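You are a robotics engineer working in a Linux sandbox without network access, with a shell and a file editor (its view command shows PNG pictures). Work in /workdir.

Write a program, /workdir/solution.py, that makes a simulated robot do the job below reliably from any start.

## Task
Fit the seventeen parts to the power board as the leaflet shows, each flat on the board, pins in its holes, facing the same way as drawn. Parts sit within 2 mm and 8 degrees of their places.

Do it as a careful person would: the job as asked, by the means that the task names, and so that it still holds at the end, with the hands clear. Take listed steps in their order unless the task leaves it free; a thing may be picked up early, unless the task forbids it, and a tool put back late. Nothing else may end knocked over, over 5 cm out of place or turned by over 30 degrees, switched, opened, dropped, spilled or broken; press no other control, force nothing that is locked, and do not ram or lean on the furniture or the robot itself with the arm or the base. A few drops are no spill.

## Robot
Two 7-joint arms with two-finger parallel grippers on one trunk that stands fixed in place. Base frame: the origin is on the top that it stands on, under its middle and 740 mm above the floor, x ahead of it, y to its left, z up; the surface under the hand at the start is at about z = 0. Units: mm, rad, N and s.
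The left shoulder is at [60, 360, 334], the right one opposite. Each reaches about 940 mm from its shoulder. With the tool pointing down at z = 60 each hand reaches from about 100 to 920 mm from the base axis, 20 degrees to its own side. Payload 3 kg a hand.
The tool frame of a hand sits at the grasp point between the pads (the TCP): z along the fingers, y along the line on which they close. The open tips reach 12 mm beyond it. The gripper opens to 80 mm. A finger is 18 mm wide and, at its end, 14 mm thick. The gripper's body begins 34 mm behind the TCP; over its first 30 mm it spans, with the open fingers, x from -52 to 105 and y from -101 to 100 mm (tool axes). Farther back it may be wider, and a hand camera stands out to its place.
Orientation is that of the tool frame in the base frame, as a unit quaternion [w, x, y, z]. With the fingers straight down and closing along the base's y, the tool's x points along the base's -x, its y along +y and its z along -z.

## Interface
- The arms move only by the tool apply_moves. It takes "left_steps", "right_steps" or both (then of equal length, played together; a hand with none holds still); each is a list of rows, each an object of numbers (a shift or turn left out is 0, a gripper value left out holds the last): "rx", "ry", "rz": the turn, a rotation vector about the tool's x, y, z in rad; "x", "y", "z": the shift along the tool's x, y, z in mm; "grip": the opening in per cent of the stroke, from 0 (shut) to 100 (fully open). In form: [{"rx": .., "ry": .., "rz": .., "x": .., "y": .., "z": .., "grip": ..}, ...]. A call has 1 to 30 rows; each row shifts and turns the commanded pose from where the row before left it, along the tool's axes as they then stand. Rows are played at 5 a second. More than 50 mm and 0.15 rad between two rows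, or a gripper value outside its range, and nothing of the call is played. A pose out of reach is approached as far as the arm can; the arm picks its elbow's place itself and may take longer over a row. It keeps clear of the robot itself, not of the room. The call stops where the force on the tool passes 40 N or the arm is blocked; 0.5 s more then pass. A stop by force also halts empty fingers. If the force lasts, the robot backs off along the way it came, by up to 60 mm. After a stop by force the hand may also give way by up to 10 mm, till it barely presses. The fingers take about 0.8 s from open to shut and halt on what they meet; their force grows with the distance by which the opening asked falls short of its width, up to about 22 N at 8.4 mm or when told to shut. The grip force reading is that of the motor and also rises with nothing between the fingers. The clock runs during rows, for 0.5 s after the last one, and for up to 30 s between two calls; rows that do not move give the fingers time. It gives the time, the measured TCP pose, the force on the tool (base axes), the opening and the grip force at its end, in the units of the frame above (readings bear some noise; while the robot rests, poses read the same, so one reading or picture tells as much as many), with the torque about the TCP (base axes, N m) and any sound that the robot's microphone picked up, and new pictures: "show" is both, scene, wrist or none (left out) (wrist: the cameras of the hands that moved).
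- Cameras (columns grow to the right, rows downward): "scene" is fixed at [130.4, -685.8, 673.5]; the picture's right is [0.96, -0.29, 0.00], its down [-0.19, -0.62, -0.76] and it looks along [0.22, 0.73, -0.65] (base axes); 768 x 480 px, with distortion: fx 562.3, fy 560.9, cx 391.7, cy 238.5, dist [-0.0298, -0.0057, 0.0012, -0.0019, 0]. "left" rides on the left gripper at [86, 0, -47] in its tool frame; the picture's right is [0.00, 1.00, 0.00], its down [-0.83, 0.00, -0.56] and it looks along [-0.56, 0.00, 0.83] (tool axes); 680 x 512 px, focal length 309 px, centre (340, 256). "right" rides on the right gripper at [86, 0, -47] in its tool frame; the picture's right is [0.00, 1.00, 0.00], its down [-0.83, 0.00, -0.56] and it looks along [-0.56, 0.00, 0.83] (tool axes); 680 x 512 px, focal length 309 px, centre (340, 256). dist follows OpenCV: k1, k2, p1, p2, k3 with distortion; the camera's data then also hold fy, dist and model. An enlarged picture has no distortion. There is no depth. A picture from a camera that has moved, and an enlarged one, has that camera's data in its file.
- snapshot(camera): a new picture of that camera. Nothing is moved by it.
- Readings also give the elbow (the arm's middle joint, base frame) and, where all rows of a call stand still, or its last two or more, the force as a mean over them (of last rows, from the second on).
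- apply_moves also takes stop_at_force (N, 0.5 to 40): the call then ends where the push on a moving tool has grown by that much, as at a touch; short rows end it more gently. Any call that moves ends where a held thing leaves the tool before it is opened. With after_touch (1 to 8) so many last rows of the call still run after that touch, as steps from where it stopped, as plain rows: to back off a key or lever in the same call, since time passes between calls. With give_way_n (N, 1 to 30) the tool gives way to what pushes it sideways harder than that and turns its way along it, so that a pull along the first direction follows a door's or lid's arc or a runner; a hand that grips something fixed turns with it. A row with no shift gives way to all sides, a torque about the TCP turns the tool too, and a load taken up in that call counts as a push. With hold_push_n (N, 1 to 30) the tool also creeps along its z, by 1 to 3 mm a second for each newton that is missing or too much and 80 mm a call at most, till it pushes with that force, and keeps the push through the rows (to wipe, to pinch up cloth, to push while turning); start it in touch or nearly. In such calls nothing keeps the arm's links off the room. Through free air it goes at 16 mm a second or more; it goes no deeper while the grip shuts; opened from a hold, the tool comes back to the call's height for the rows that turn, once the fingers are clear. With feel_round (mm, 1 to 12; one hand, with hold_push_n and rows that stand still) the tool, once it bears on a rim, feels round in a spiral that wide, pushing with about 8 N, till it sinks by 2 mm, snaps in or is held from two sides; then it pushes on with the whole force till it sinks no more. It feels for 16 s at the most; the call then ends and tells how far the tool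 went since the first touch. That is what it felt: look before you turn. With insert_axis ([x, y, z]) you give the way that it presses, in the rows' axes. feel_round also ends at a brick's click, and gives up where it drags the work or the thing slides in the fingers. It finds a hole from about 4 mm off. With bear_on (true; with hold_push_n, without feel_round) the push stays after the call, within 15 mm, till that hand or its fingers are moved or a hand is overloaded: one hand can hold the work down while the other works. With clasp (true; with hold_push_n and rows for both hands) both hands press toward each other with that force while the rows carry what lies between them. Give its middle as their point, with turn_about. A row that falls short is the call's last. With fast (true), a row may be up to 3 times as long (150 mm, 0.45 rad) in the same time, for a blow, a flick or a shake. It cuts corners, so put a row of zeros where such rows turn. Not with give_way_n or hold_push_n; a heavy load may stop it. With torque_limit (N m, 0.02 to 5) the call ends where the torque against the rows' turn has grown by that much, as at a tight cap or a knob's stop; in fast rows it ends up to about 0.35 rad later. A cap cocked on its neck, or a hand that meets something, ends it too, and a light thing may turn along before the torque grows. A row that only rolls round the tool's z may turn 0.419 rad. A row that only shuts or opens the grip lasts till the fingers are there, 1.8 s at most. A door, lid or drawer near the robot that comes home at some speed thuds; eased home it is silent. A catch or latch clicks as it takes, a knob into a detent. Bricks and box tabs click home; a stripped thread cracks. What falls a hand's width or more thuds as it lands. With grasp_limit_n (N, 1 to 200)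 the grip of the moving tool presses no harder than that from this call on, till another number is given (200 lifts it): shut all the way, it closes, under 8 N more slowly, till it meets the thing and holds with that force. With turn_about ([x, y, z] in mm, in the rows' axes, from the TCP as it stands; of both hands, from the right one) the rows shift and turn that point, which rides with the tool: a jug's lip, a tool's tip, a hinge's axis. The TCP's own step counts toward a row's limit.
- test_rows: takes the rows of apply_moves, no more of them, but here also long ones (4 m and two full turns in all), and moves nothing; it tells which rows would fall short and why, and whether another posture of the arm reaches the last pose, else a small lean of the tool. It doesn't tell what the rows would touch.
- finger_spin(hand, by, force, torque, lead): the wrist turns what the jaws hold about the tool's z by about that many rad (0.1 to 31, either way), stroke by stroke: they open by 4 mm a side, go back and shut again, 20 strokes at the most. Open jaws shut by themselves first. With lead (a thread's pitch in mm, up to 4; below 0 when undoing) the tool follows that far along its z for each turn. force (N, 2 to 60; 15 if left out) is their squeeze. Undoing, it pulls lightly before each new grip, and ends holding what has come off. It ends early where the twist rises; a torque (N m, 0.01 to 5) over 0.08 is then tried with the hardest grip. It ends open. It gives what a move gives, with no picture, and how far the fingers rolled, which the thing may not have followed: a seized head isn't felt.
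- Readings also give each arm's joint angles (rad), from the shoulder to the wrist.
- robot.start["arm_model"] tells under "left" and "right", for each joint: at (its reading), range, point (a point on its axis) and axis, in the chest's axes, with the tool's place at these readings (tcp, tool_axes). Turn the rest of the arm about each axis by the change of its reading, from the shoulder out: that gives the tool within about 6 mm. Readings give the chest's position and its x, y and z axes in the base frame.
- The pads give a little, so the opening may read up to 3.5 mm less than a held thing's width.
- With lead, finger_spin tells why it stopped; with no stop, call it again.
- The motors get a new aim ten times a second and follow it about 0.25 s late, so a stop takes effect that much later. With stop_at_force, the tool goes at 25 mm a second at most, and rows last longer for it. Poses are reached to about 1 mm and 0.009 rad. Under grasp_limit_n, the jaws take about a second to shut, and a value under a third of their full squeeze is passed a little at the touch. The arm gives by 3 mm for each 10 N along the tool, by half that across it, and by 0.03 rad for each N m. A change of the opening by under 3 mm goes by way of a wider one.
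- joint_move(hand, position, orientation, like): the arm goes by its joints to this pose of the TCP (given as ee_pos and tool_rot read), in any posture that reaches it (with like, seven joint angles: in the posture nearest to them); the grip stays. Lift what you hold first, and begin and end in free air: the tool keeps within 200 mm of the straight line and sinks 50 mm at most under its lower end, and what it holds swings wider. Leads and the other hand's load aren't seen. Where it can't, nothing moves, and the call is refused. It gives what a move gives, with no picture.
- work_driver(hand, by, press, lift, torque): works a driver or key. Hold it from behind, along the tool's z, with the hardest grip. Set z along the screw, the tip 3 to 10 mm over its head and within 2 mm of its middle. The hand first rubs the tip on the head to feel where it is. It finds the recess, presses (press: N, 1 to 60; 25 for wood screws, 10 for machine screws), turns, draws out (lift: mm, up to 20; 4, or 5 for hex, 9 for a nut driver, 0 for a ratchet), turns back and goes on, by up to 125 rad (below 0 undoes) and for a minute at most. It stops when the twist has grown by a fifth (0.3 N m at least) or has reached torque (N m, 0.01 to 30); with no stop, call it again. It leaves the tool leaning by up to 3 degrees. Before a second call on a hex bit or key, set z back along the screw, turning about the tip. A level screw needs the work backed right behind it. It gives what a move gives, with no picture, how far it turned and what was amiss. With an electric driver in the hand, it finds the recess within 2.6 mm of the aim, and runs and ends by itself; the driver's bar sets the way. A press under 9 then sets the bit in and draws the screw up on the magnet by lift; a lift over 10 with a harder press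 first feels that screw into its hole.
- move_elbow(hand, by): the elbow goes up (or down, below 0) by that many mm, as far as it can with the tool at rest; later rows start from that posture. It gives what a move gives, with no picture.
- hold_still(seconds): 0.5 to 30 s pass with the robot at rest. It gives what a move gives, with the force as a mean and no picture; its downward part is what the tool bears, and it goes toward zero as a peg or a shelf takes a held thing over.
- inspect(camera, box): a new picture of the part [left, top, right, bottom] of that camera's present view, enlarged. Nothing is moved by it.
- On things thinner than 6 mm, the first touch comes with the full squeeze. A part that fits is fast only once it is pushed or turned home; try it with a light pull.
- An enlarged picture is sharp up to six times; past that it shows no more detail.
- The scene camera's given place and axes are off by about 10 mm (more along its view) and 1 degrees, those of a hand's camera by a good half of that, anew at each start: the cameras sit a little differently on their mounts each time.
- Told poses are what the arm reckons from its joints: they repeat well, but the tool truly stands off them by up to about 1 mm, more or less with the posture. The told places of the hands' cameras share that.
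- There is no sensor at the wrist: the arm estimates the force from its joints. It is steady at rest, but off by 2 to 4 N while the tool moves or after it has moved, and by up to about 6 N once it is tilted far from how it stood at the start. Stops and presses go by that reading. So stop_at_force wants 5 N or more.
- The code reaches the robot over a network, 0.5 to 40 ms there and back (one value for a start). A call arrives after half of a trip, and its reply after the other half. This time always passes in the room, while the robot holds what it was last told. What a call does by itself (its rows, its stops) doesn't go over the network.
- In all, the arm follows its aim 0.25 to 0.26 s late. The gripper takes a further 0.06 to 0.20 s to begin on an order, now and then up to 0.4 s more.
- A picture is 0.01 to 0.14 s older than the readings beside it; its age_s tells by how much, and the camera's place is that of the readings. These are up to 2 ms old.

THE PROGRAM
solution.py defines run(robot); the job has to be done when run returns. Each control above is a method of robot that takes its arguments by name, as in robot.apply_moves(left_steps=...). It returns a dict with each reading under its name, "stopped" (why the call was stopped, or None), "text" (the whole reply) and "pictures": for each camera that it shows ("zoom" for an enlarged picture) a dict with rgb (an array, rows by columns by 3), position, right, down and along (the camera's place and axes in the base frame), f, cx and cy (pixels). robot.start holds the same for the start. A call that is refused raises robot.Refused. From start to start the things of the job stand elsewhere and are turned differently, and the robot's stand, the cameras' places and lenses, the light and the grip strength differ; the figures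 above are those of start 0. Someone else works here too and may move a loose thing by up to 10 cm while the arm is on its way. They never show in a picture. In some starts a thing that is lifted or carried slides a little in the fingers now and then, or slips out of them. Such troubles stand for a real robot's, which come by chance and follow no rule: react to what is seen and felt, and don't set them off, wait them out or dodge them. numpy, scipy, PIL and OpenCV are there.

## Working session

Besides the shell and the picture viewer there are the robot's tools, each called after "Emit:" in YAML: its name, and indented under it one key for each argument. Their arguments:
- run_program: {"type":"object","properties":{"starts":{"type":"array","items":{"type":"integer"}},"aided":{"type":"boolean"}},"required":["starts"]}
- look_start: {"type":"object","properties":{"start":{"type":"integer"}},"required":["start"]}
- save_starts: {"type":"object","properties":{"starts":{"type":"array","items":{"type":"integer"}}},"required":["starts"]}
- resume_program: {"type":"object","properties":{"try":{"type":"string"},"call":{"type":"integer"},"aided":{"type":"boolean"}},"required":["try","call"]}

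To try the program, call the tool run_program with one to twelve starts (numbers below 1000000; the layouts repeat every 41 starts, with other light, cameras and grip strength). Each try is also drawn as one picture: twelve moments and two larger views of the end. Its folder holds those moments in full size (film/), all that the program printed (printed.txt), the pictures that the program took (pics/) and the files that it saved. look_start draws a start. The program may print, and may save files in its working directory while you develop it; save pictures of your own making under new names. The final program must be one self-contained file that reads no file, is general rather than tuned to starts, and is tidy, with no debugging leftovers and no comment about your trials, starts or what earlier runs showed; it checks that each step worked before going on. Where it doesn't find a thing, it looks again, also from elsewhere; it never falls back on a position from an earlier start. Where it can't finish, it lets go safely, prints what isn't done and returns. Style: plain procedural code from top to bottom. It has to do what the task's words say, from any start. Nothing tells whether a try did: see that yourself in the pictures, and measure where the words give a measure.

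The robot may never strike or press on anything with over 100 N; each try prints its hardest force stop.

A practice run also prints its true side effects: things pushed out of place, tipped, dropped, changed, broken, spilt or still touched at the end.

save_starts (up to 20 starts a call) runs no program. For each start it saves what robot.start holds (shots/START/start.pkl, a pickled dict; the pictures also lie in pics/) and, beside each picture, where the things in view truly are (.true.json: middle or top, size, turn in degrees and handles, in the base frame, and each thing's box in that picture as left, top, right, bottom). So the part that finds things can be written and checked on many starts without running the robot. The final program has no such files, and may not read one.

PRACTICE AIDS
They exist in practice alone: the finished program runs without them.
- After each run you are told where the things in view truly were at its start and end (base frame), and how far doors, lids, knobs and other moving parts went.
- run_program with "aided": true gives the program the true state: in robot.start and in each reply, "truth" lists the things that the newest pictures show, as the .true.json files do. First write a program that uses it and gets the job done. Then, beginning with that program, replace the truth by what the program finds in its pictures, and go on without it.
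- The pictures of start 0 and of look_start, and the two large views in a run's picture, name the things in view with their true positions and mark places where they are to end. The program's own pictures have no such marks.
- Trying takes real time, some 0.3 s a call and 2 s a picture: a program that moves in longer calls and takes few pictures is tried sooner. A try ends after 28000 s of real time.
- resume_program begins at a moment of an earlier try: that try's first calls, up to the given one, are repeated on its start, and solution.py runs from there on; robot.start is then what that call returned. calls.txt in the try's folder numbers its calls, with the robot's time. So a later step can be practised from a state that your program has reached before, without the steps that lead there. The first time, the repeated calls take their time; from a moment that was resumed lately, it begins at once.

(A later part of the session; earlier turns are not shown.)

```bash
cd /workdir; cat src/30_models.py src/40_vision.py
```

```text
# ---------------------------------------------------------------- what the things look like

def block(paint, xs, ys, zs):
    """A box-shaped solid; a single number stands for a width about the middle."""
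    return paint, grid(*[(-span / 2, span / 2) if np.isscalar(span) else span for span in (xs, ys, zs)])


def drum(paint, rings, centre=(0, 0), angles=np.arange(0, 360, 15)):
    """An upright round solid through rings given as radius and height."""
    return paint, np.array([(centre[0] + radius * np.cos(angle), centre[1] + radius * np.sin(angle), height)
                            for radius, height in rings for angle in np.radians(angles)])


def ring_piece(paint, first, last, half_depth, half_width):
    """The piece of the choke's upright ring between two angles from its top."""
    section = drum(paint, [(1, 0)], angles=np.arange(0, 360, 30))[1] * (half_depth, half_width, 0) + (7.6, 0, 0)
    ends = frame((0, 0, 14.25)) @ spin(1, np.radians([first - 90, last - 90]))
    return paint, apply(ends, section).reshape(-1, 3)


def cushion(paint, width, depth, zs, rim):
    """A box-shaped solid with its edges taken off."""
    inner = (width - 2 * rim, depth - 2 * rim, (zs[0] + rim, zs[1] - rim))
    spans = [(width, *inner[1:]), (inner[0], depth, inner[2]), (*inner[:2], zs)]
    return paint, np.vstack([block(paint, *span)[1] for span in spans])


LEAFLET_LEAN = spin(1, 31 * DEGREE)
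LEAFLET_DRAWINGS = [(90, 190, 202, 247), (-22, 67, 197, 250), (-202, -122, 205, 242), (70, 157, 97, 137),
                    (-42, 67, 105, 157), (-155, -75, 100, 137), (70, 157, 8, 32), (-45, 45, 32, 70), (-186, -85, 18, 79)]
SOLIDS = {
    "buzzer": [drum("black", [(8.5, 0), (8.5, 11.9)]), drum("any", [(1.6, 10), (1.6, 11.95)])],
    "white socket": [block("ivory", 22, 9.8, (0, 12.8)), block("any", 20, 7.8, (11, 12.85))],
    "red socket": [block("red", 14, 9.8, (0, 12.8)), block("any", 12, 7.8, (11, 12.85))],
    "terminal block": [block("green", 22.8, 12.9, (0, 17))]
    + [block("black", (x - 2.3, x + 2.3), (-6.5, -4), (2.9, 9.4)) for x in (-7.5, 0, 7.5)]
    + [drum("metal", [(2.7, 15), (2.7, 17.05)], (x, 0), np.arange(0, 360, 30)) for x in (-7.5, 0, 7.5)],
    "relay": [block("black", 15.5, 28.7, (0, 16.8)), block("white", 15.2, (9.6, 14.1), (15, 16.85))],
    "choke": [block("cream", 22, 15.8, (0, 2.7))]
    + [ring_piece("enamel", first, first + 32, 2.8, 2.8) for first in (-32, 0, 148, 180)]
    + [ring_piece("copper", side + first, side + first + 31, 4.0, 6.5)
       for side in (0, 180) for first in (31, 60, 89, 118)],
    "film capacitor": [block("yellow", 11.3, 25.8, (0, 20.9))],
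    "transformer": [block("black", 30.9, 23.7, (0, 6.6)), block("black", 34.7, 11.9, (6.6, 31.4)),
                    cushion("yellow", 22.3, 25.4, (9, 28.3), 1.2), drum("dot", [(2.3, 25), (2.3, 28.4)], (-6, 10.2))],
    "can capacitor": [drum("blue", [(10.2, 0), (11, 1.1), (11, 30.6), (10, 32)]),
                      drum("metal", [(8.7, 30), (8.7, 32.05)]),
                      drum("white", [(11.08, 4.9), (11.08, 30.7), (10.1, 32.1), (6.4, 4.9), (6.4, 32.1)],
                           angles=np.linspace(-119, -61, 5))],
    "heat sink": [block("metal", 34, 2.8, (0, 37.8)), block("black", 10, (-5.5, 0), (10, 19))]
    + [block("metal", (x - 0.65, x + 0.65), 13.7, (0, 37.8)) for x in (-16.9, -12.75, -8.6, 8.6, 12.75, 16.9)],
    "board": [block("black", 284, 160, (-24, -12)), block("board", 236, 144, (-12, 0))],
    "pad": [block("metal", 159, 166, (0, 10)), block("foam", 153, 160, (5, FOAM_TOP))],
    "leaflet": [(paint, apply(LEAFLET_LEAN, corners)) for paint, corners in [block("paper", (0, 1), 424, (3, 305))]
                + [block("drawing", (-0.2, 0.5), span[:2], span[2:]) for span in LEAFLET_DRAWINGS]],
}
TELLING_PAINTS = {"pin": 2.5, "dot": 3.0}
ROUND_KINDS = ("buzzer", "can capacitor")
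POLAR_KINDS = ("terminal block", "relay", "transformer", "can capacitor", "heat sink")
SIZES = {kind: np.ptp(np.vstack([corners for _, corners in SOLIDS[kind]]), axis=0) for kind in SOLIDS}
MIDDLES = {kind: np.array([0, 0, SIZES[kind][2] / 2 * (kind in PINS)]) for kind in SOLIDS}

# Boxes that the hands keep out of, in each thing's own axes.
BOUNDS = {kind: [(frame(MIDDLES[kind]), SIZES[kind] / 2, 0.0)] for kind in PINS}
BOUNDS["board"] = [box((-142, 142), (-80, 80), (-24, -12)), box((-126, 126), (-72, 72), (-12, 0))] + [
    box((x - 3, x + 3), (y - 3, y + 3), (-12, -5), margin=2.5) for x, y in grid((-133, 133), (-66, 66))] + [
    box((side * 108, side * 126), (-72, 72), (0, 2)) for side in (1, -1)]
BOUNDS["pad"] = [box((-79.5, 79.5), (-83, 83), (0, 10)), box((-76.5, 76.5), (-80, 80), (0, FOAM_TOP))]
BOUNDS["leaflet"] = [box((0, 3), (-212, 212), (0, 305), LEAFLET_LEAN), box((0, 190), (-212, 212), (0, 2))]

# For each paint: the hue and how far it strays (degrees), then the ranges of saturation and of brightness.
PAINTS = {
    "any": (0, 180, 0.0, 1.0, 0.0, 99.0), "pin": (0, 180, 0.0, 1.0, 0.0, 99.0),
    "table": (0, 180, 0.0, 0.07, 0.62, 1.2), "foam": (352, 12, 0.2, 0.48, 0.6, 2.5),
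    "board": (152, 12, 0.3, 1.0, 0.5, 1.6), "paper": (0, 180, 0.0, 0.25, 0.8, 3.0),
    "drawing": (140, 25, 0.22, 1.0, 0.15, 2.0), "metal": (0, 180, 0.0, 0.25, 0.1, 9.0),
    "black": (0, 180, 0.0, 0.3, 0.0, 0.85),
    "white": (0, 180, 0.0, 0.2, 1.15, 9.0), "ivory": (28, 22, 0.11, 0.22, 0.8, 9.0),
    "cream": (35, 22, 0.14, 0.35, 0.45, 9.0), "red": (3, 10, 0.55, 1.0, 0.5, 9.0),
    "dot": (3, 10, 0.55, 1.0, 0.5, 9.0), "green": (124, 12, 0.34, 1.0, 0.4, 9.0),
    "yellow": (44, 8, 0.48, 1.0, 0.5, 9.0), "blue": (224, 14, 0.36, 1.0, 0.3, 9.0),
    "copper": (22, 13, 0.4, 1.0, 0.12, 9.0), "enamel": (132, 25, 0.28, 1.0, 0.12, 9.0),
}
PAINT_NAMES = list(PAINTS)
PAINT_WORTH = np.float32([{"any": 0, "pin": 0, "metal": 0.15}.get(name, 1) for name in PAINTS])
GROUND_BRIGHTNESS = {"table": 1.0, "foam": 1.75, "board": 0.95}


def sphere_points(count):
    """Directions spread evenly over the sphere."""
    height, angle = (np.arange(count) + 0.5) * 2 / count - 1, np.arange(count) * np.pi * (3 - 5 ** 0.5)
    return np.c_[np.sqrt(1 - height ** 2) * np.cos(angle), np.sqrt(1 - height ** 2) * np.sin(angle), height]


DIRECTIONS = sphere_points(400)


def build_model(kind):
    """Points spread over the faces and along the edges of a thing's solids, and the planes that bound them."""
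    pins = [drum("pin", [(0.55, 1), (0.55, -3.3), (0.1, -PIN_LENGTH)], pin, np.arange(0, 360, 45))
            for pin in PINS.get(kind, [])]
    spacing = 0.6 if kind in PINS else 4.0
    planes, faces, edges = [], [], []
    for paint, corners in SOLIDS[kind] + pins:
        hull, weight = ConvexHull(corners), TELLING_PAINTS.get(paint, 1)
        planes.append(np.unique(hull.equations.round(5), axis=0))
        triangles, normals = corners[hull.simplices], hull.equations[:, :3]
        sides = triangles[:, 1:] - triangles[:, :1]
        areas = np.cumsum(length(np.cross(sides[:, 0], sides[:, 1])) / 2)
        chosen = np.searchsorted(areas, np.arange(spacing ** 2, areas[-1], 3 * spacing ** 2 / weight))
        shares = np.outer(np.arange(len(chosen)), (0.7548777, 0.5698403)) % 1
        shares = np.where(shares.sum(1, keepdims=True) > 1, 1 - shares, shares)
        points = triangles[chosen, 0] + np.einsum("ni,nij->nj", shares, sides[chosen])
        faces.append(np.c_[points, normals[chosen], np.full(len(chosen), PAINT_NAMES.index(paint))])
        for (one, corner), two in np.ndenumerate(hull.neighbors):
            bend = normals[one] @ normals[two]
            if one < two and bend < 0.9999 and paint != "drawing":
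                start, end = np.delete(triangles[one], corner, 0)
                count = round(length(end - start) * weight / spacing)
                edges += [np.r_[start + (end - start) * (index + 0.5) / count, unit(end - start), normals[one],
                                normals[two], bend < 0.6] for index in range(count)]
    body = np.vstack([corners for _, corners in SOLIDS[kind]])
    edges = np.array(edges)
    body = np.vstack([body[ConvexHull(body).vertices], edges[edges[:, 2] >= 0][::len(edges) // 70 + 1, :3]])
    return SimpleNamespace(planes=np.vstack(planes), starts=np.cumsum([0] + [len(own) for own in planes[:-1]]),
                           faces=np.vstack(faces), edges=edges, body=body, spacing=spacing, sketches={})


def in_sight(model, points, eye):
    """Which of the points no solid of the model hides from the eye."""
    rates = unit(eye - points) @ model.planes[:, :3].T + 1e-9
    reach = -(points @ model.planes[:, :3].T + model.planes[:, 3] + 0.02) / rates
    enter = np.maximum.reduceat(np.where(rates < 0, reach, 0), model.starts, 1)
    leave = np.minimum.reduceat(np.where(rates > 0, reach, np.inf), model.starts, 1)
    return (np.maximum(enter, 0) >= leave).all(1)


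def outline(model, eye):
    """The edge points that show from the eye, each with its direction."""
    toward = eye - model.edges[:, :3]
    one, two = (model.edges[:, 6:9] * toward).sum(1) > 0, (model.edges[:, 9:12] * toward).sum(1) > 0
    edges = model.edges[(one != two) | (one & (model.edges[:, 12] > 0)), :6]
    return edges[in_sight(model, edges[:, :3], eye)]


def sketch(model, eye, count):
    """So many points on the edges and on the faces that show from the eye, with their whole length and area."""
    edges = outline(model, eye)
    faces = model.faces[((eye - model.faces[:, :3]) * model.faces[:, 3:6]).sum(1) > 0]
    faces = faces[in_sight(model, faces[:, :3], eye)]
    lengths = np.cumsum(length(np.cross(edges[:, 3:6], unit(eye - edges[:, :3])))) * model.spacing
    areas = np.cumsum((faces[:, 3:6] * unit(eye - faces[:, :3])).sum(1)) * 3 * model.spacing ** 2
    shares = (np.arange(count) + 0.5) / count
    edges, faces = edges[np.searchsorted(lengths, shares * lengths[-1])], faces[np.searchsorted(areas, shares * areas[-1])]
    return np.c_[edges, faces[:, :3], faces[:, 6], np.tile((lengths[-1], areas[-1]), (count, 1))].astype(np.float32).T


# ---------------------------------------------------------------- pictures

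def camera_of(picture):
    return picture.tool @ cell.mounts[picture.hand]


def pixels(picture, points):
    """Where the points show in the picture."""
    local = apply(inverse(camera_of(picture)), points)
    return local[..., :2] / np.maximum(local[..., 2:], 1.0) * picture.focal + picture.centre


def rays(picture, places):
    """The directions, in the base frame, in which the picture's pixels look; each is 1 deep."""
    flat = (np.asarray(places, float) - picture.centre) / picture.focal
    return np.concatenate([flat, np.ones_like(flat[..., :1])], -1) @ camera_of(picture)[:3, :3].T


def on_level(picture, places, height):
    """The points at that height that the pixels show."""
    eye, directions = camera_of(picture)[:3, 3], rays(picture, places)
    return eye + directions * (height - eye[2]) / np.minimum(directions[..., 2:], -1e-3)


def take_picture(hand, point=None, span=0.0):
    """A picture from the hand's camera: its whole view, or enlarged so that it is span high round the point."""
    picture = SimpleNamespace(hand=hand, tool=tool(hand), opening=width_of(hand), focal=309.0, centre=(340, 256))
    if point is None:
        shot = cell.robot.snapshot(camera=hand)["pictures"][hand]
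    else:
        depth = apply(inverse(camera_of(picture)), point)[2]
        half = np.array([340, 256]) * np.clip(picture.focal * span / depth / 512, 1 / 6, 0.99)
        middle = np.clip(pixels(picture, point), half, (680, 512) - half)
        shot = cell.robot.inspect(camera=hand, box=np.r_[middle - half, middle + half].tolist())["pictures"]["zoom"]
    picture.rgb, picture.focal, picture.centre = shot["rgb"], shot["f"], np.array([shot["cx"], shot["cy"]]) - 0.5
    return picture


def backdrop(view, things):
    """For each pixel, the paint and the distance of the nearest known thing: table, fixture, part or robot."""
    rows, columns = view.rgb.shape[:2]
    places = np.stack(np.meshgrid(np.arange(columns), np.arange(rows)), -1)
    eye, directions = camera_of(view)[:3, 3], unit(rays(view, places)).astype(np.float32)
    distance = eye[2] / np.maximum(-directions[..., 2], 1e-3)
    paints = np.full((rows, columns), PAINT_NAMES.index("table"))
    solids = [(paint, thing.pose, corners) for thing in things for paint, corners in SOLIDS[thing.kind]
              if thing.kind not in PINS]
    boxes = [(thing.pose @ pose, half, 0.7) for thing in things if thing.kind in PINS
             for pose, half, _ in BOUNDS[thing.kind]]
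    boxes += [(view.tool @ pose, half, margin + 0.5) for pose, half, margin in finger_boxes(view.opening)]
    boxes += [(pose, half, 0.85 * margin) for pose, half, margin in furniture()[2:] if margin < 100]
    solids += [("any", pose, grid(*zip(-half - margin, half + margin))) for pose, half, margin in boxes]
    for paint, pose, corners in solids:
        corners = apply(pose, corners)
        spots = pixels(view, corners)
        (left, top), (right, bottom) = np.clip([spots.min(0), spots.max(0) + 2], 0, (columns, rows)).astype(int)
        if left < right and top < bottom:
            window = np.s_[top:bottom, left:right]
            planes = np.unique(ConvexHull(corners - eye).equations.round(4), axis=0).astype(np.float32)
            rates = np.moveaxis(directions[window] @ planes[:, :3].T, 2, 0) + 1e-9
            reach = -planes[:, 3, None, None] / rates
            enter = np.where(rates < 0, reach, 0).max(0)
            hit = (enter > 0) & (enter < np.where(rates > 0, reach, np.inf).min(0)) & (enter < distance[window])
            distance[window][hit], paints[window][hit] = enter[hit], PAINT_NAMES.index(paint)
    return paints, distance


def paint_matches(colours):
    """How well each pixel agrees with each paint, from 0 to 1."""
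    hue, saturation, brightness = cv2.split(cv2.cvtColor(colours, cv2.COLOR_RGB2HSV))
    level = np.log(brightness + 0.02)
    matches = []
    for own_hue, stray, pale, deep, dark, light in PAINTS.values():
        inside = np.minimum(level - float(np.log(dark + 1e-3)), float(np.log(light)) - level) / 0.25
        inside = np.minimum(inside, np.minimum(saturation - pale, deep - saturation) / 0.12)
        inside = np.minimum(inside, (stray - np.abs(np.abs(np.abs(hue - own_hue) - 180) - 180)) / 10)
        matches.append(np.clip(inside + 1, 0, 1))
    return np.array(matches, np.float32)


def slopes(colours, blur):
    """The colours' slopes along the columns and the rows, in units of the picture's grain."""
    smooth = np.log(cv2.GaussianBlur(colours, (0, 0), blur) + 0.3)
    across, down = cv2.Scharr(smooth, -1, 1, 0, scale=1 / 32), cv2.Scharr(smooth, -1, 0, 1, scale=1 / 32)
    grain = 1.5 * np.median(np.sqrt((across ** 2 + down ** 2).sum(2))[::3, ::3]) + 0.004
    return across / grain, down / grain


def edge_field(colours):
    """The thin edges of a picture: their strength times the cosine and the sine of twice their angle."""
    across, down = slopes(colours, 0.7)
    field = np.dstack([(down ** 2 - across ** 2).sum(2), -2 * (across * down).sum(2)])
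    strength, angle = np.sqrt(length(field)), np.arctan2(-field[..., 1], -field[..., 0]) / 2
    thin = cv2.Canny(*[np.int16(100 * strength * wave(angle)) for wave in (np.cos, np.sin)], 80, 160, L2gradient=True)
    return (unit(field) * ((thin > 0) * strength ** 2 / (strength ** 2 + 2.0))[..., None]).astype(np.float32)


def prepare(picture, things, point=None, reach=50.0, grain=0.4):
    """A piece of the picture round the point, with its edges and with what speaks for and against each paint."""
    view = SimpleNamespace(**vars(picture))
    if point is not None:
        scale = picture.focal / apply(inverse(camera_of(picture)), point)[2]
        limits = np.array(picture.rgb.shape[1::-1])
        low = np.clip(pixels(picture, point) - reach * scale, 0, limits - 24).astype(int)
        high = np.clip(pixels(picture, point) + reach * scale, low + 24, limits).astype(int)
        zoom = min(1 / (scale * grain), 1.0)
        view.rgb = cv2.resize(picture.rgb[low[1]:high[1], low[0]:high[0]].astype(np.float32), None, fx=zoom, fy=zoom,
                              interpolation=cv2.INTER_AREA)
        view.focal, view.centre = picture.focal * zoom, (picture.centre - low + 0.5) * zoom - 0.5
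    view.paints, view.distance = backdrop(view, things)
    colours = (view.rgb / cell.tints[picture.hand]).astype(np.float32)
    expected = np.array([GROUND_BRIGHTNESS.get(name, 0) for name in PAINTS])[view.paints]
    if (expected > 0).mean() > 0.05:
        colours /= np.float32(np.quantile(colours.max(2)[expected > 0] / expected[expected > 0], 0.55) + 1e-3)
    matches = paint_matches(cv2.GaussianBlur(colours, (0, 0), 0.7))
    evidence = matches * (2 - np.take_along_axis(matches, view.paints[None], 0)) - 1
    view.evidence = np.minimum(evidence, PAINT_WORTH[:, None, None])
    borders = cv2.morphologyEx(view.paints.astype(np.uint8), cv2.MORPH_GRADIENT, np.ones((5, 5)))
    busy = (borders > 0) | ~np.isin(view.paints, [PAINT_NAMES.index(name) for name in ("table", "foam")])
    field = edge_field(colours) * np.where(busy, 0.5, 1).astype(np.float32)[..., None]
    blurred = [cv2.GaussianBlur(field, (0, 0), blur) * blur * 2.6 for blur in (4.0, 2.0, 1.0)]
    view.fields = [field / np.maximum(length(field), 1)[..., None] for field in blurred]
    view.colours, view.picture = colours, picture
    return view


# ---------------------------------------------------------------- matching models to pictures

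def agreement(kind, poses, views, level):
    """How well the views agree with a thing in each pose, and the most that they could; level 0 is rough, 3 exact."""
    model, middle = cell.models[kind], MIDDLES[kind]
    scores, ideal = np.zeros(len(poses)), np.zeros(len(poses))
    for view in views:
        local = inverse(camera_of(view)) @ poses
        eyes = -np.einsum("nij,ni->nj", local[:, :3, :3], local[:, :3, 3])
        if level == 3:
            drawn = np.array([sketch(model, eye, 500) for eye in eyes])
        else:
            used, which = np.unique(((eyes - middle) @ DIRECTIONS.T).argmax(1), return_inverse=True)
            for index in set(used) - set(model.sketches):
                model.sketches[index] = sketch(model, middle + 400 * model.spacing * DIRECTIONS[index], 120)
            drawn = np.array([model.sketches[index][:, ::3 - level] for index in used])[which]
        turn, shift = local[:, :3, :3].astype(np.float32), local[:, :3, 3:].astype(np.float32)
        edges, along, faces = turn @ drawn[:, :3] + shift, turn @ drawn[:, 3:6], turn @ drawn[:, 6:9] + shift
        (edge_spots, edge_seen), (face_spots, face_seen) = spots_of(view, edges), spots_of(view, faces)
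        right, down = (along[:, :2] * edges[:, 2:] - edges[:, :2] * along[:, 2:]).swapaxes(0, 1)
        field = view.fields[min(level, 2)].reshape(-1, 2).take(edge_spots, 0)
        lined = (field[..., 0] * (right ** 2 - down ** 2) + field[..., 1] * 2 * right * down) / (right ** 2 + down ** 2 + 1e-9)
        paints = drawn[:, 9].astype(np.int32)
        painted = view.evidence.take(paints * view.paints.size + face_spots)
        edge_weight, face_weight = drawn[:, 10, 0], drawn[:, 11, 0] * 0.15 / model.spacing
        scores += edge_weight * ((lined - 0.25) * edge_seen).mean(1) + face_weight * (painted * face_seen).mean(1)
        shown = 0.3 + 0.7 * np.maximum(edge_seen.mean(1), face_seen.mean(1))
        ideal += shown * (0.75 * edge_weight + face_weight * PAINT_WORTH[paints].mean(1))
    return scores / len(views), ideal / len(views)


def spots_of(view, points):
    """The pixel numbers of points given in the camera's axes, and whether they are in the view and not hidden."""
    rows, columns = view.paints.shape
    scale = np.float32(view.focal) / np.maximum(points[:, 2], 1)
    column = (points[:, 0] * scale + np.float32(view.centre[0] + 0.5)).astype(np.int32)
    row = (points[:, 1] * scale + np.float32(view.centre[1] + 0.5)).astype(np.int32)
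    inside = (column > 0) & (column < columns) & (row > 0) & (row < rows)
    spots = (row * columns + column) * inside
    return spots, inside & ((points ** 2).sum(1) < (view.distance.take(spots) + 5) ** 2)


def map_ground():
    """Notes the least and the greatest height of the ground near each mm: for bodies, and for pins, which enter foam."""
    layers = np.zeros((2, 2400, 1000), np.uint8)
    tops = [(apply(thing.pose @ pose, half * [(1, 1, 1), (1, -1, 1), (-1, -1, 1), (-1, 1, 1)]), thing.kind)
            for thing in cell.fixtures if thing.kind != "leaflet" for pose, half, _ in BOUNDS[thing.kind]]
    for corners, kind in sorted(tops, key=lambda top: top[0][:, 2].mean()):
        height = round(corners[:, 2].mean())
        for layer, own in zip(layers, (height, min(height, 10) if kind == "pad" else height)):
            cv2.fillConvexPoly(layer, np.int32(np.round(corners[:, :2] + (200, 1200))), own)
    for board in cell.fixtures[:1]:
        columns, rows = np.int32(np.round(apply(board.pose, HOLES)[:, :2] + (200, 1200))).T
        layers[1, rows, columns] = 0
    cell.ground = np.array([[near(layer, np.ones((5, 5))) for near in (cv2.erode, cv2.dilate)] for layer in layers])


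def ground_at(points, layer=0):
    columns, rows = np.moveaxis(np.clip(points[..., :2] + (200.5, 1200.5), 0, (999, 2399)).astype(int), -1, 0)
    return cell.ground[layer].reshape(2, -1).take(rows * 1000 + columns, 1)


def lowered(kind, poses):
    """The poses moved up or down until the part touches what is under it."""
    if kind not in PINS:
        return poses
    body, pins = apply(poses, cell.models[kind].body), apply(poses, [(*pin, -PIN_LENGTH) for pin in PINS[kind]])
    rises = np.maximum((ground_at(body) - body[..., 2]).max(-1), (ground_at(pins, 1) - pins[..., 2]).max(-1))
    poses = poses.copy()
    poses[:, 2, 3] += np.clip(0, *rises)
    return poses


def nudged(kind, poses, changes):
    """The poses shifted and turned about the thing's middle, along the base's axes."""
    result = frame(turn=changes[..., 3:]) @ poses
    result[..., :3, 3] += apply(poses, MIDDLES[kind]) + changes[..., :3] - apply(result, MIDDLES[kind])
    return result


def levelled(kind, pose):
    """The pose turned onto the side of the part that it is nearest to lying on."""
    up = pose[:3, np.abs(pose[2, :3]).argmax()]
    axis = np.cross(up * np.sign(up[2]), (0, 0, 1))
    return nudged(kind, pose, np.r_[0, 0, 0, unit(axis) * np.arcsin(length(axis))])


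def mismatch(kind, poses, pose):
    """The distance of the middles and the angle between poses, where a half turn that changes nothing doesn't count."""
    first, second = poses @ frame(MIDDLES[kind]), pose @ frame(MIDDLES[kind])
    distance, angle = apart(first, second)
    if kind == "buzzer":
        angle = np.arccos(np.clip(first[..., :3, 2] @ second[:3, 2], -1, 1))
    elif kind not in POLAR_KINDS:
        angle = np.minimum(angle, apart(first, second @ spin(2, np.pi))[1])
    return distance, angle


def best_few(kind, poses, scores, count, distance, angle):
    """The best poses that differ from each other by the distance or the angle."""
    poses, kept = poses[np.argsort(-scores)[:1500]], []
    while len(poses) and len(kept) < count:
        kept.append(poses[0])
        distances, angles = mismatch(kind, poses, poses[0])
        poses = poses[(distances > distance) | (angles > angle)]
    return np.array(kept)


def climb(kind, poses, views, level, spread, rounds, resting=True):
    """Improves each pose by trying ever smaller random changes."""
    for index in range(rounds):
        changes = cell.random.normal(size=(len(poses), 24, 6)) * spread * 0.8 ** index
        changes *= cell.random.random(changes.shape) < 0.6
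        changes[:, 0] = 0
        tried = nudged(kind, poses[:, None], changes).reshape(-1, 4, 4)
        tried = lowered(kind, tried) if resting else tried
        scores = agreement(kind, tried, views, level)[0].reshape(len(poses), -1)
        poses = tried.reshape(len(poses), -1, 4, 4)[np.arange(len(poses)), scores.argmax(1)]
    return poses, scores.max(1)


def search(kind, seeds, views, spread, resting=True):
    """The few poses near the seeds that agree best with the views."""
    seeds = lowered(kind, seeds) if resting else seeds
    poses = best_few(kind, seeds, agreement(kind, seeds, views, 0)[0], 24, 2.5 * spread[0], 0.45)
    poses = best_few(kind, *climb(kind, poses, views, 0, spread, 4, resting), 10, spread[0], 0.25)
    poses = best_few(kind, *climb(kind, poses, views, 1, spread * 0.5, 5, resting), 4, spread[0], 0.25)
    return best_few(kind, *climb(kind, poses, views, 2, spread * 0.25, 4, False), 3, spread[0], 0.25)


def polish(kind, pose, views, slack=(3, 3, 3, 0.2, 0.2, 0.2), reaches=(3, 2, 1.5, 1, 1)):
    """Draws the model's edges onto the nearest edges in the views; slack is how far the given pose may be off."""
    model, total, steps = cell.models[kind], np.zeros(6), np.arange(-7, 7.1, 0.5)
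    outlines = [outline(model, apply(inverse(pose), camera_of(view)[:3, 3])) for view in views]
    for reach in reaches:
        normal = np.diag(1 / np.square(slack))
        pull = -normal @ total
        for view, edges in zip(views, outlines):
            if not hasattr(view, "slopes"):
                view.slopes = slopes(view.colours, 0.7)
            points = apply(pose, edges[:, :3])
            spots = pixels(view, points)
            across = unit(pixels(view, apply(pose, edges[:, :3] + 0.1 * edges[:, 3:])) - spots) @ [(0, 1), (-1, 0)]
            line = (spots[:, None] + steps[:, None] * across[:, None]).astype(np.float32)
            right, down = (cv2.remap(slope, line, None, cv2.INTER_CUBIC) for slope in view.slopes)
            cosine, sine = across.T[:, :, None, None]
            strength = np.maximum(length(right * cosine + down * sine) - length(down * cosine - right * sine), 0)
            before, here, after = strength[:, :-2], strength[:, 1:-1], strength[:, 2:]
            worth = (here > before) * (here >= after) * here ** 2 / (here ** 2 + 6) * np.exp(-(steps[1:-1] / reach) ** 2 / 2)
            at = np.arange(len(points)), worth.argmax(1)
            offsets = steps[1:-1][at[1]] + 0.25 * (after - before)[at] / np.maximum((2 * here - before - after)[at], 1e-6)
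            weights = worth[at] * spots_of(view, apply(inverse(camera_of(view)), points).T[None])[1][0] * 0.5
            moves = np.stack([((pixels(view, points + 0.1 * axis) - spots) * across).sum(1) * 10 for axis in np.eye(3)], 1)
            rates = np.c_[moves, np.cross(points - apply(pose, MIDDLES[kind]), moves)]
            normal += rates.T @ (rates * weights[:, None])
            pull += rates.T @ (np.clip(offsets, -8, 8) * weights)
        change = np.linalg.solve(normal, pull)
        pose, total = nudged(kind, pose, change), total + change
    return pose


def quarter_turns(kind):
    """The ways to turn a part onto another of its sides."""
    turns = frame(turn=Rotation.create_group("O").as_rotvec())
    return np.concatenate([turns @ roll for roll in spin(2, np.radians((0, 30, 60) if kind in ROUND_KINDS else (0,)))])


def fit_part(kind, views, point, reach=10.0, guess=None):
    """The part of that kind near the point as the views show it, with its score and its lead over other poses."""
    middle, turns = frame(MIDDLES[kind]), quarter_turns(kind)
    spread = np.array([2.5, 2.5, 2.5, 0.2, 0.2, 0.2])
    rests = (spin(2, np.radians((0, 22, 45, 68)))[:, None] @ turns).reshape(-1, 4, 4) @ inverse(middle)
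    steps = np.linspace(-reach, reach, int(reach / 2.5) + 1)
    seeds = (frame(point + grid(steps, steps, [0]))[:, None] @ rests).reshape(-1, 4, 4)
    poses = [polish(kind, pose, views) for pose in [*search(kind, seeds, views, spread), guess] if pose is not None]
    best = poses[agreement(kind, np.array(poses), views, 3)[0].argmax()]
    alike = np.abs(np.abs(turns[:, :3, :3]) @ SIZES[kind] - SIZES[kind]).max(1) < 5.5
    alike = np.abs(turns[:, 2, 2]) > 0.9 if kind in ROUND_KINDS else alike
    flips, scores = climb(kind, best @ middle @ turns[alike] @ inverse(middle), views, 2, spread * 0.3, 3, False)
    others = [*best_few(kind, flips, scores, 4, 3, 0.4), *lowered(kind, levelled(kind, best)[None])]
    poses = np.array(poses + [polish(kind, pose, views) for pose in others])
    scores, ideal = agreement(kind, poses, views, 3)
    hovers = np.abs(lowered(kind, poses) - poses)[:, 2, 3]
    scores -= np.clip(hovers - 2, 0, 5) * 0.05 * ideal
    index = scores.argmax()
    rivals = scores[mismatch(kind, poses, poses[index])[1] > 0.5]
    pose = poses[index]
    if hovers[index] < 4:
        pose = polish(kind, lowered(kind, pose[None])[0], views, (1, 1, 0.06, 0.05, 0.05, 0.05), (3, 2, 1.5, 1))
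    shares = sorted(np.divide(*agreement(kind, poses[[index]], [view], 3))[0] for view in views)
    return SimpleNamespace(kind=kind, pose=pose, score=scores[index], quality=([shares[0] / 3] + shares)[-2],
                           lead=scores[index] - rivals.max(initial=0), doubt=0.5, place=None, setbacks=[])
```

```bash
cd /workdir; cat src/50_look.py src/55_find.py
```

```text
# ---------------------------------------------------------------- looking

def hands_for(point):
    """The hands in the order in which they suit a place; the one at work is favoured."""
    def unease(hand):
        working = apart(tool(hand), links(hand, PARKED)[6])[0] > 10
        return abs(length(point[:2] - (60, 360 * SIDE[hand])) - 500) - 150 * working
    return sorted(HANDS, key=unease)


def look(hand, point, span, distance, judge, target=None):
    """Takes the camera to the reachable view of the point that the judge likes best, and takes a picture."""
    heading = np.arctan2(-tool(hand)[0, 1], tool(hand)[1, 1])
    yaw, tilt, right, down, stretch = grid(np.radians(np.arange(0, 360, 30)), np.radians((0, 17, 34)), (-0.45, 0, 0.45),
                                           (-0.35, -0.05), (1.0, 1.5)).T
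    goals = spin(2, heading + yaw) @ FINGERS_DOWN @ spin(1, tilt)
    cameras = goals @ cell.mounts[hand]
    toward = -(cameras[:, :3, :3] @ unit(np.c_[right, down, np.ones_like(right)])[..., None])[..., 0]
    goals[:, :3, 3] = point + toward * distance * stretch[:, None] - cameras[:, :3, 3]
    shift, turn = apart(goals, tool(hand))
    boxes, sight = obstacles(), point + toward[:, None] * np.geomspace(14, distance, 14)[:, None]
    hidden = np.clip(8 - point_gaps(sight, obstacles(target)).min((1, 2)), 0, 8) / 8
    fingered = np.maximum(down + span / 2 / (distance * stretch) - 0.3, 0)
    costs = judge(goals, toward) + 0.5 * turn + shift / 500 + 3 * hidden + 8 * fingered + 2 * (stretch - 1)
    for batch in np.array_split(np.argsort(costs), 12):
        batch = batch[box_gaps(goals[batch], hand_boxes(width_of(hand)), boxes).min(1) > 18]
        if len(batch):
            joints, effort = postures(hand, goals[batch], boxes)
            for index in np.argsort(effort + costs[batch])[:2]:
                if np.isfinite(effort[index]) and go(hand, joints[index]):
                    return take_picture(hand, point, span)
    return None


def fresh_view(point, pictures, height, gap):
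    """A judge that likes views from that high an angle which lie the gap away from those of the pictures."""
    def judge(goals, toward):
        costs = 3 * np.abs(np.arcsin(np.clip(toward[:, 2], -1, 1)) - height)
        for picture in pictures:
            between = np.arccos(np.clip(toward @ unit(camera_of(picture)[:3, 3] - point), -1, 1))
            costs += 6 * np.maximum(gap - between, 0)
        return costs
    return judge


def hole_matches(picture, board, reach):
    """For each hole in the picture, how much the board round its expected place looks like a hole, every 0.25 mm."""
    half = int((reach + 3) * 4)
    offsets = np.dstack([*np.meshgrid(*[np.arange(-half, half + 1) / 4] * 2), np.zeros((2 * half + 1,) * 2)])
    radius = np.hypot(*np.mgrid[-12:13, -12:13]) / 4
    pattern = cv2.GaussianBlur(np.select([radius < 1.1, radius < 2.3], [0, 1], 0.25).astype(np.float32), (0, 0), 1.2)
    red, matches = picture.rgb[..., 0].astype(np.float32), {}
    for index, hole in enumerate(HOLES):
        if np.all(np.abs(pixels(picture, apply(board, hole)) - (340, 256)) < (328, 244)):
            flat = cv2.remap(red, pixels(picture, apply(board, offsets + hole)).astype(np.float32), None, cv2.INTER_CUBIC)
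            matches[index] = cv2.matchTemplate(flat, pattern, cv2.TM_CCOEFF_NORMED)
    return matches


def peak(match):
    """The offset in mm of a match's best place from its middle, and its height."""
    row, column = np.add(np.unravel_index(match[1:-1, 1:-1].argmax(), match[1:-1, 1:-1].shape), 1)
    fine = [(after - before) / 2 / max(2 * here - before - after, abs(after - before), 1e-6)
            for before, here, after in (match[row, column - 1:column + 2], match[row - 1:row + 2, column])]
    return np.r_[(np.add((column, row), fine) - len(match) // 2) / 4, 0], match[row, column]


def find_holes(picture, board, reach):
    """The holes that show in the picture: their places on the board and in the picture."""
    matches = hole_matches(picture, board, reach)
    if len(matches) < 4:
        return np.zeros((0, 3)), np.zeros((0, 2))
    votes = sum(cv2.dilate(np.maximum(match, 0) ** 2, np.ones((5, 5))) for match in matches.values())
    board = board @ frame(peak(cv2.GaussianBlur(votes, (0, 0), 2))[0])
    peaks = {index: peak(match) for index, match in hole_matches(picture, board, 2.5).items()}
    good = [index for index in peaks if peaks[index][1] > 0.65]
    seen = HOLES[good] + np.reshape([peaks[index][0] for index in good], (-1, 3))
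    return HOLES[good], pixels(picture, apply(board, seen))


def calibrate(hand, board):
    """Finds how the hand's camera sits, and the board's pose as this arm reckons it, from views of the holes."""
    def errors(values):
        cell.mounts[hand] = CAMERA_MOUNT @ frame(values[:3], values[3:6])
        cell.boards[hand] = board @ frame(values[6:9], values[9:])
        misses = [(pixels(picture, apply(cell.boards[hand], holes)) - spots).ravel() for picture, holes, spots in found]
        return np.concatenate(misses + [values / [4, 4, 4, 0.01, 0.01, 0.01, 30, 30, 0.5, 0.002, 0.002, 0.1]])

    def judge(goals, toward):
        costs = 3 * np.abs(toward[:, 2] - 0.93)
        for picture, _, _ in found:
            costs += 4 * np.maximum(1.1 - apart(goals, picture.tool)[1], 0)
            costs += np.abs(goals[:, 2, 2] - picture.tool[2, 2]) < 0.08
        return costs

    found, values = [], np.zeros(12)
    errors(values)
    for _ in range(7):
        picture = look(hand, board[:3, 3], 190, 240, judge) if len(found) < 4 else None
        if picture is None:
            break
        holes, spots = find_holes(picture, cell.boards[hand], 18)
        if len(holes) >= 14:
            found.append((picture, holes, spots))
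            values = least_squares(errors, values, loss="soft_l1", f_scale=0.7, x_scale="jac").x
            errors(values)
    return len(found) >= 3


def fit_fixture(kind, views, about, xs, ys, yaws):
    """The best fit of a fixture among level poses about the given one."""
    choices = grid(xs, ys, [0], [0], [0], np.radians(yaws))
    poses = search(kind, about @ frame(choices[:, :3], choices[:, 3:]), views, np.array([10, 10, 0, 0, 0, 0.08]))
    pose = polish(kind, poses[0], views, (9, 9, 0.01, 1e-5, 1e-5, 0.1))
    score, ideal = agreement(kind, pose[None], views, 3)
    return SimpleNamespace(kind=kind, pose=pose, quality=score[0] / ideal[0], doubt=3.0 if kind == "leaflet" else 0.5)


def wide_picture(hand, y):
    """A picture of the whole table from high up; it also gives the colour cast of the hand's camera."""
    joints, effort = postures(hand, (frame((330, y, 400)) @ FINGERS_DOWN @ spin(1, 14 * DEGREE))[None], obstacles())
    if np.isfinite(effort[0]):
        go(hand, joints[0])
    picture = take_picture(hand)
    colours = cv2.blur(picture.rgb[:330, 120:560].astype(np.float32), (5, 5))[::3, ::3].reshape(-1, 3) + 1
    usual = np.median(colours, 0)
    for _ in range(4):
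        usual = np.median(colours[np.argsort(length(np.log(colours / usual)))[:len(colours) // 3]], 0)
    cell.tints[hand] = usual
    return picture


def fit_board(pictures):
    views = [prepare(picture, []) for picture in pictures]
    return fit_fixture("board", views, frame((0, 0, BOARD_TOP)), range(140, 520, 20), range(-660, 661, 20),
                       range(-120, -59, 12))


def fit_surroundings(pictures, board):
    """Finds the foam pad on each side of the board and the leaflet behind it."""
    views = [prepare(picture, [board]) for picture in pictures]
    under = frame((*board.pose[:2, 3], 0))
    things = [fit_fixture("pad", views, under, range(-120, 121, 20), side * np.arange(200, 381, 20), range(-36, 37, 12))
              for side in (1, -1)]
    things.append(fit_fixture("leaflet", views, under, range(90, 260, 15), range(-160, 161, 20), range(-24, 25, 6)))
    cell.fixtures = [board] + things
    map_ground()


def set_up():
    """Finds the board, the pads and the leaflet and calibrates both cameras; tells whether that worked."""
    cell.unknown = [box((150, 700), (-1200, 1200), (0, 290))]
    for hand in HANDS:
        draw_back(hand)
    pictures = [wide_picture("right", -150)]
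    board = fit_board(pictures)
    pictures.append(wide_picture("right", np.clip(board.pose[1, 3] - 130, -630, 0)))
    fit_surroundings(pictures, fit_board(pictures))
    board = cell.fixtures[0]
    cell.wall = board.pose[0, 3] + 395
    cell.unknown = [box((150, 900), (board.pose[1, 3] + 610, 1500), (0, 200))]
    if not calibrate("right", board.pose) or not calibrate("left", cell.boards["right"]):
        return False
    pictures.append(wide_picture("left", np.clip(board.pose[1, 3] + 130, -120, 60)))
    board.pose = cell.boards["right"] @ frame((inverse(cell.boards["right"]) @ cell.boards["left"])[:3, 3] / 2)
    fit_surroundings(pictures, board)
    return True


def look_over(point, span=250, height=75 * DEGREE):
    """Two steep pictures of the table round a point, from one hand."""
    for hand in hands_for(point):
        pictures = []
        for _ in range(2):
            fresh = fresh_view(point, pictures, height, 32 * DEGREE)
            picture = look(hand, point, span, 300, lambda goals, toward: fresh(goals, toward) + 2 * goals[:, 0, 1] ** 2)
            pictures += [picture] * (picture is not None)
        if pictures:
            return pictures
    return []


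# ---------------------------------------------------------------- finding the parts

# The paints that give parts away, the plainest first: how much of it must show, and the kinds that it may mean.
MARKS = {"yellow": (0.3, ["film capacitor", "transformer"]), "blue": (0.25, ["can capacitor"]),
         "copper": (0.2, ["choke"]), "green": (0.3, ["terminal block"]), "red": (0.25, ["red socket"]),
         "ivory": (0.25, ["white socket"]), "metal": (0.17, ["heat sink"]), "black": (0.35, ["relay", "buzzer"])}
WORK_AREA = (290, 535)


def middle_of(part):
    return apply(part.pose, MIDDLES[part.kind])


def hints(picture):
    """The places where the picture shows something that may be a part: its paint, how plainly, and where."""
    view = prepare(picture, all_but(None), on_level(picture, (340, 256), 0), 1000, 0.7)
    scale = view.focal / np.median(view.distance)
    plain = np.isin(view.paints, [PAINT_NAMES.index(name) for name in ("table", "foam")])
    free = ~np.isin(view.paints, [PAINT_NAMES.index(name) for name in ("any", "paper", "drawing")])
    found = []
    for paint, (least, _) in MARKS.items():
        shown, size = view.evidence[PAINT_NAMES.index(paint)], 5 * scale
        if paint == "metal":
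            shown, size = np.where(plain, length(view.fields[2]), 3 * shown), 10 * scale
        heat = cv2.GaussianBlur(np.maximum(shown, 0) * free, (0, 0), size, borderType=cv2.BORDER_CONSTANT)
        heat -= cv2.blur(heat, (int(12 * size),) * 2)
        tops = (heat > least) & (heat == cv2.dilate(heat, np.ones((int(10 * scale) * 2 + 1,) * 2)))
        for row, column in np.argwhere(tops):
            point = camera_of(view)[:3, 3] + unit(rays(view, (column, row))) * (view.distance[row, column] - 12)
            if np.all(np.abs(point - cell.fixtures[0].pose[:3, 3])[:2] < WORK_AREA):
                found.append((paint, heat[row, column], point))
    return found


def views_of(point, pictures, things, reach=45.0, grain=0.5):
    """Up to three views of the point, all from the hand whose pictures show it best."""
    def room(picture):
        spot = pixels(picture, point)
        return np.minimum(spot, (680, 512) - spot).min()

    hand = max(HANDS, key=lambda hand: sum(np.clip(room(other), 0, 50) for other in pictures if other.hand == hand))
    ranked = sorted((other for other in pictures if other.hand == hand and room(other) > 10), key=room, reverse=True)
    return [prepare(picture, things, point, reach, grain) for picture in ranked[:3]]


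def gap_to_parts(point, parts):
    return min((point_gaps(apply(inverse(part.pose), point), BOUNDS[part.kind])[0] for part in parts), default=99)


def missing(kind):
    return sum(place[0] == kind for place in PLACES) - sum(part.kind == kind for part in cell.parts)


def times_refuted(part):
    return sum(kind == part.kind and length(point - middle_of(part)) < 12 for kind, point in cell.refuted)


def spot_parts(pictures, least):
    """Adds the missing parts that the pictures show, with at least that quality, to the known ones."""
    def belief(part):
        return part.quality - 0.2 * times_refuted(part)

    found = [hint for picture in pictures for hint in hints(picture)]
    tried, doubtful = [], []
    for paint, _, point in sorted(found, key=lambda hint: (list(MARKS).index(hint[0]), -hint[1])):
        kinds = MARKS[paint][1]
        known = any(paint == other and length(point - place) < 12 for other, place in tried)
        if known or not any(missing(kind) for kind in kinds) or gap_to_parts(point, cell.parts) < 5:
            continue
        tried.append((paint, point))
        views = views_of(point, pictures, all_but(None))
        if views:
            part = max((fit_part(kind, views, point) for kind in kinds), key=lambda part: part.score)
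            (cell.parts if belief(part) > 0.36 and missing(part.kind) else doubtful).append(part)
    for part in sorted(doubtful, key=belief, reverse=True):
        if part.quality > least and missing(part.kind) and gap_to_parts(middle_of(part), cell.parts) > 4:
            cell.parts.append(part)


def survey():
    """Finds all the loose parts anew, over the whole work area."""
    centre = np.r_[cell.fixtures[0].pose[:2, 3], 10] + cell.random.uniform(-1, 1, 3) * (25, 40, 0) * bool(cell.parts)
    pictures = []
    for row, y in enumerate((420, 210, 0, -210, -420)):
        for x in (-95, 95)[::(-1) ** row]:
            pictures += look_over(centre + (x, y, 0))
    cell.parts = [part for part in cell.parts if part.place]
    spot_parts(pictures, 0.06)


def look_again(point):
    """Finds the loose parts near the point anew, and looks everywhere if one of them is then missing."""
    count = len(cell.parts)
    pictures = look_over(point)
    cell.parts = [part for part in cell.parts if part.place or length(middle_of(part) - point) > 60]
    spot_parts(pictures, 0.25)
    if len(cell.parts) < count:
        survey()


def examine(hand, part):
    """Finds a part's pose from close by; tells whether it still lies about where it was thought to."""
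    point, views, seen = middle_of(part), [], part
    for height in np.radians((58, 52, 42, 42)):
        picture = look(hand, point, 85, 150, fresh_view(point, views, height, 58 * DEGREE), part)
        views += [prepare(picture, all_but(part), point, 42)] if picture else []
        if picture and len(views) > 1:
            seen = fit_part(part.kind, views, point, 8, seen.pose)
            if seen.quality < 0.1 or seen.lead > 13 and seen.quality > 0.3:
                break
    if seen.quality < (0.15 if times_refuted(part) else 0.3):
        cell.refuted.append((part.kind, point))
        look_again(point)
        return False
    part.pose = seen.pose
    return True
```

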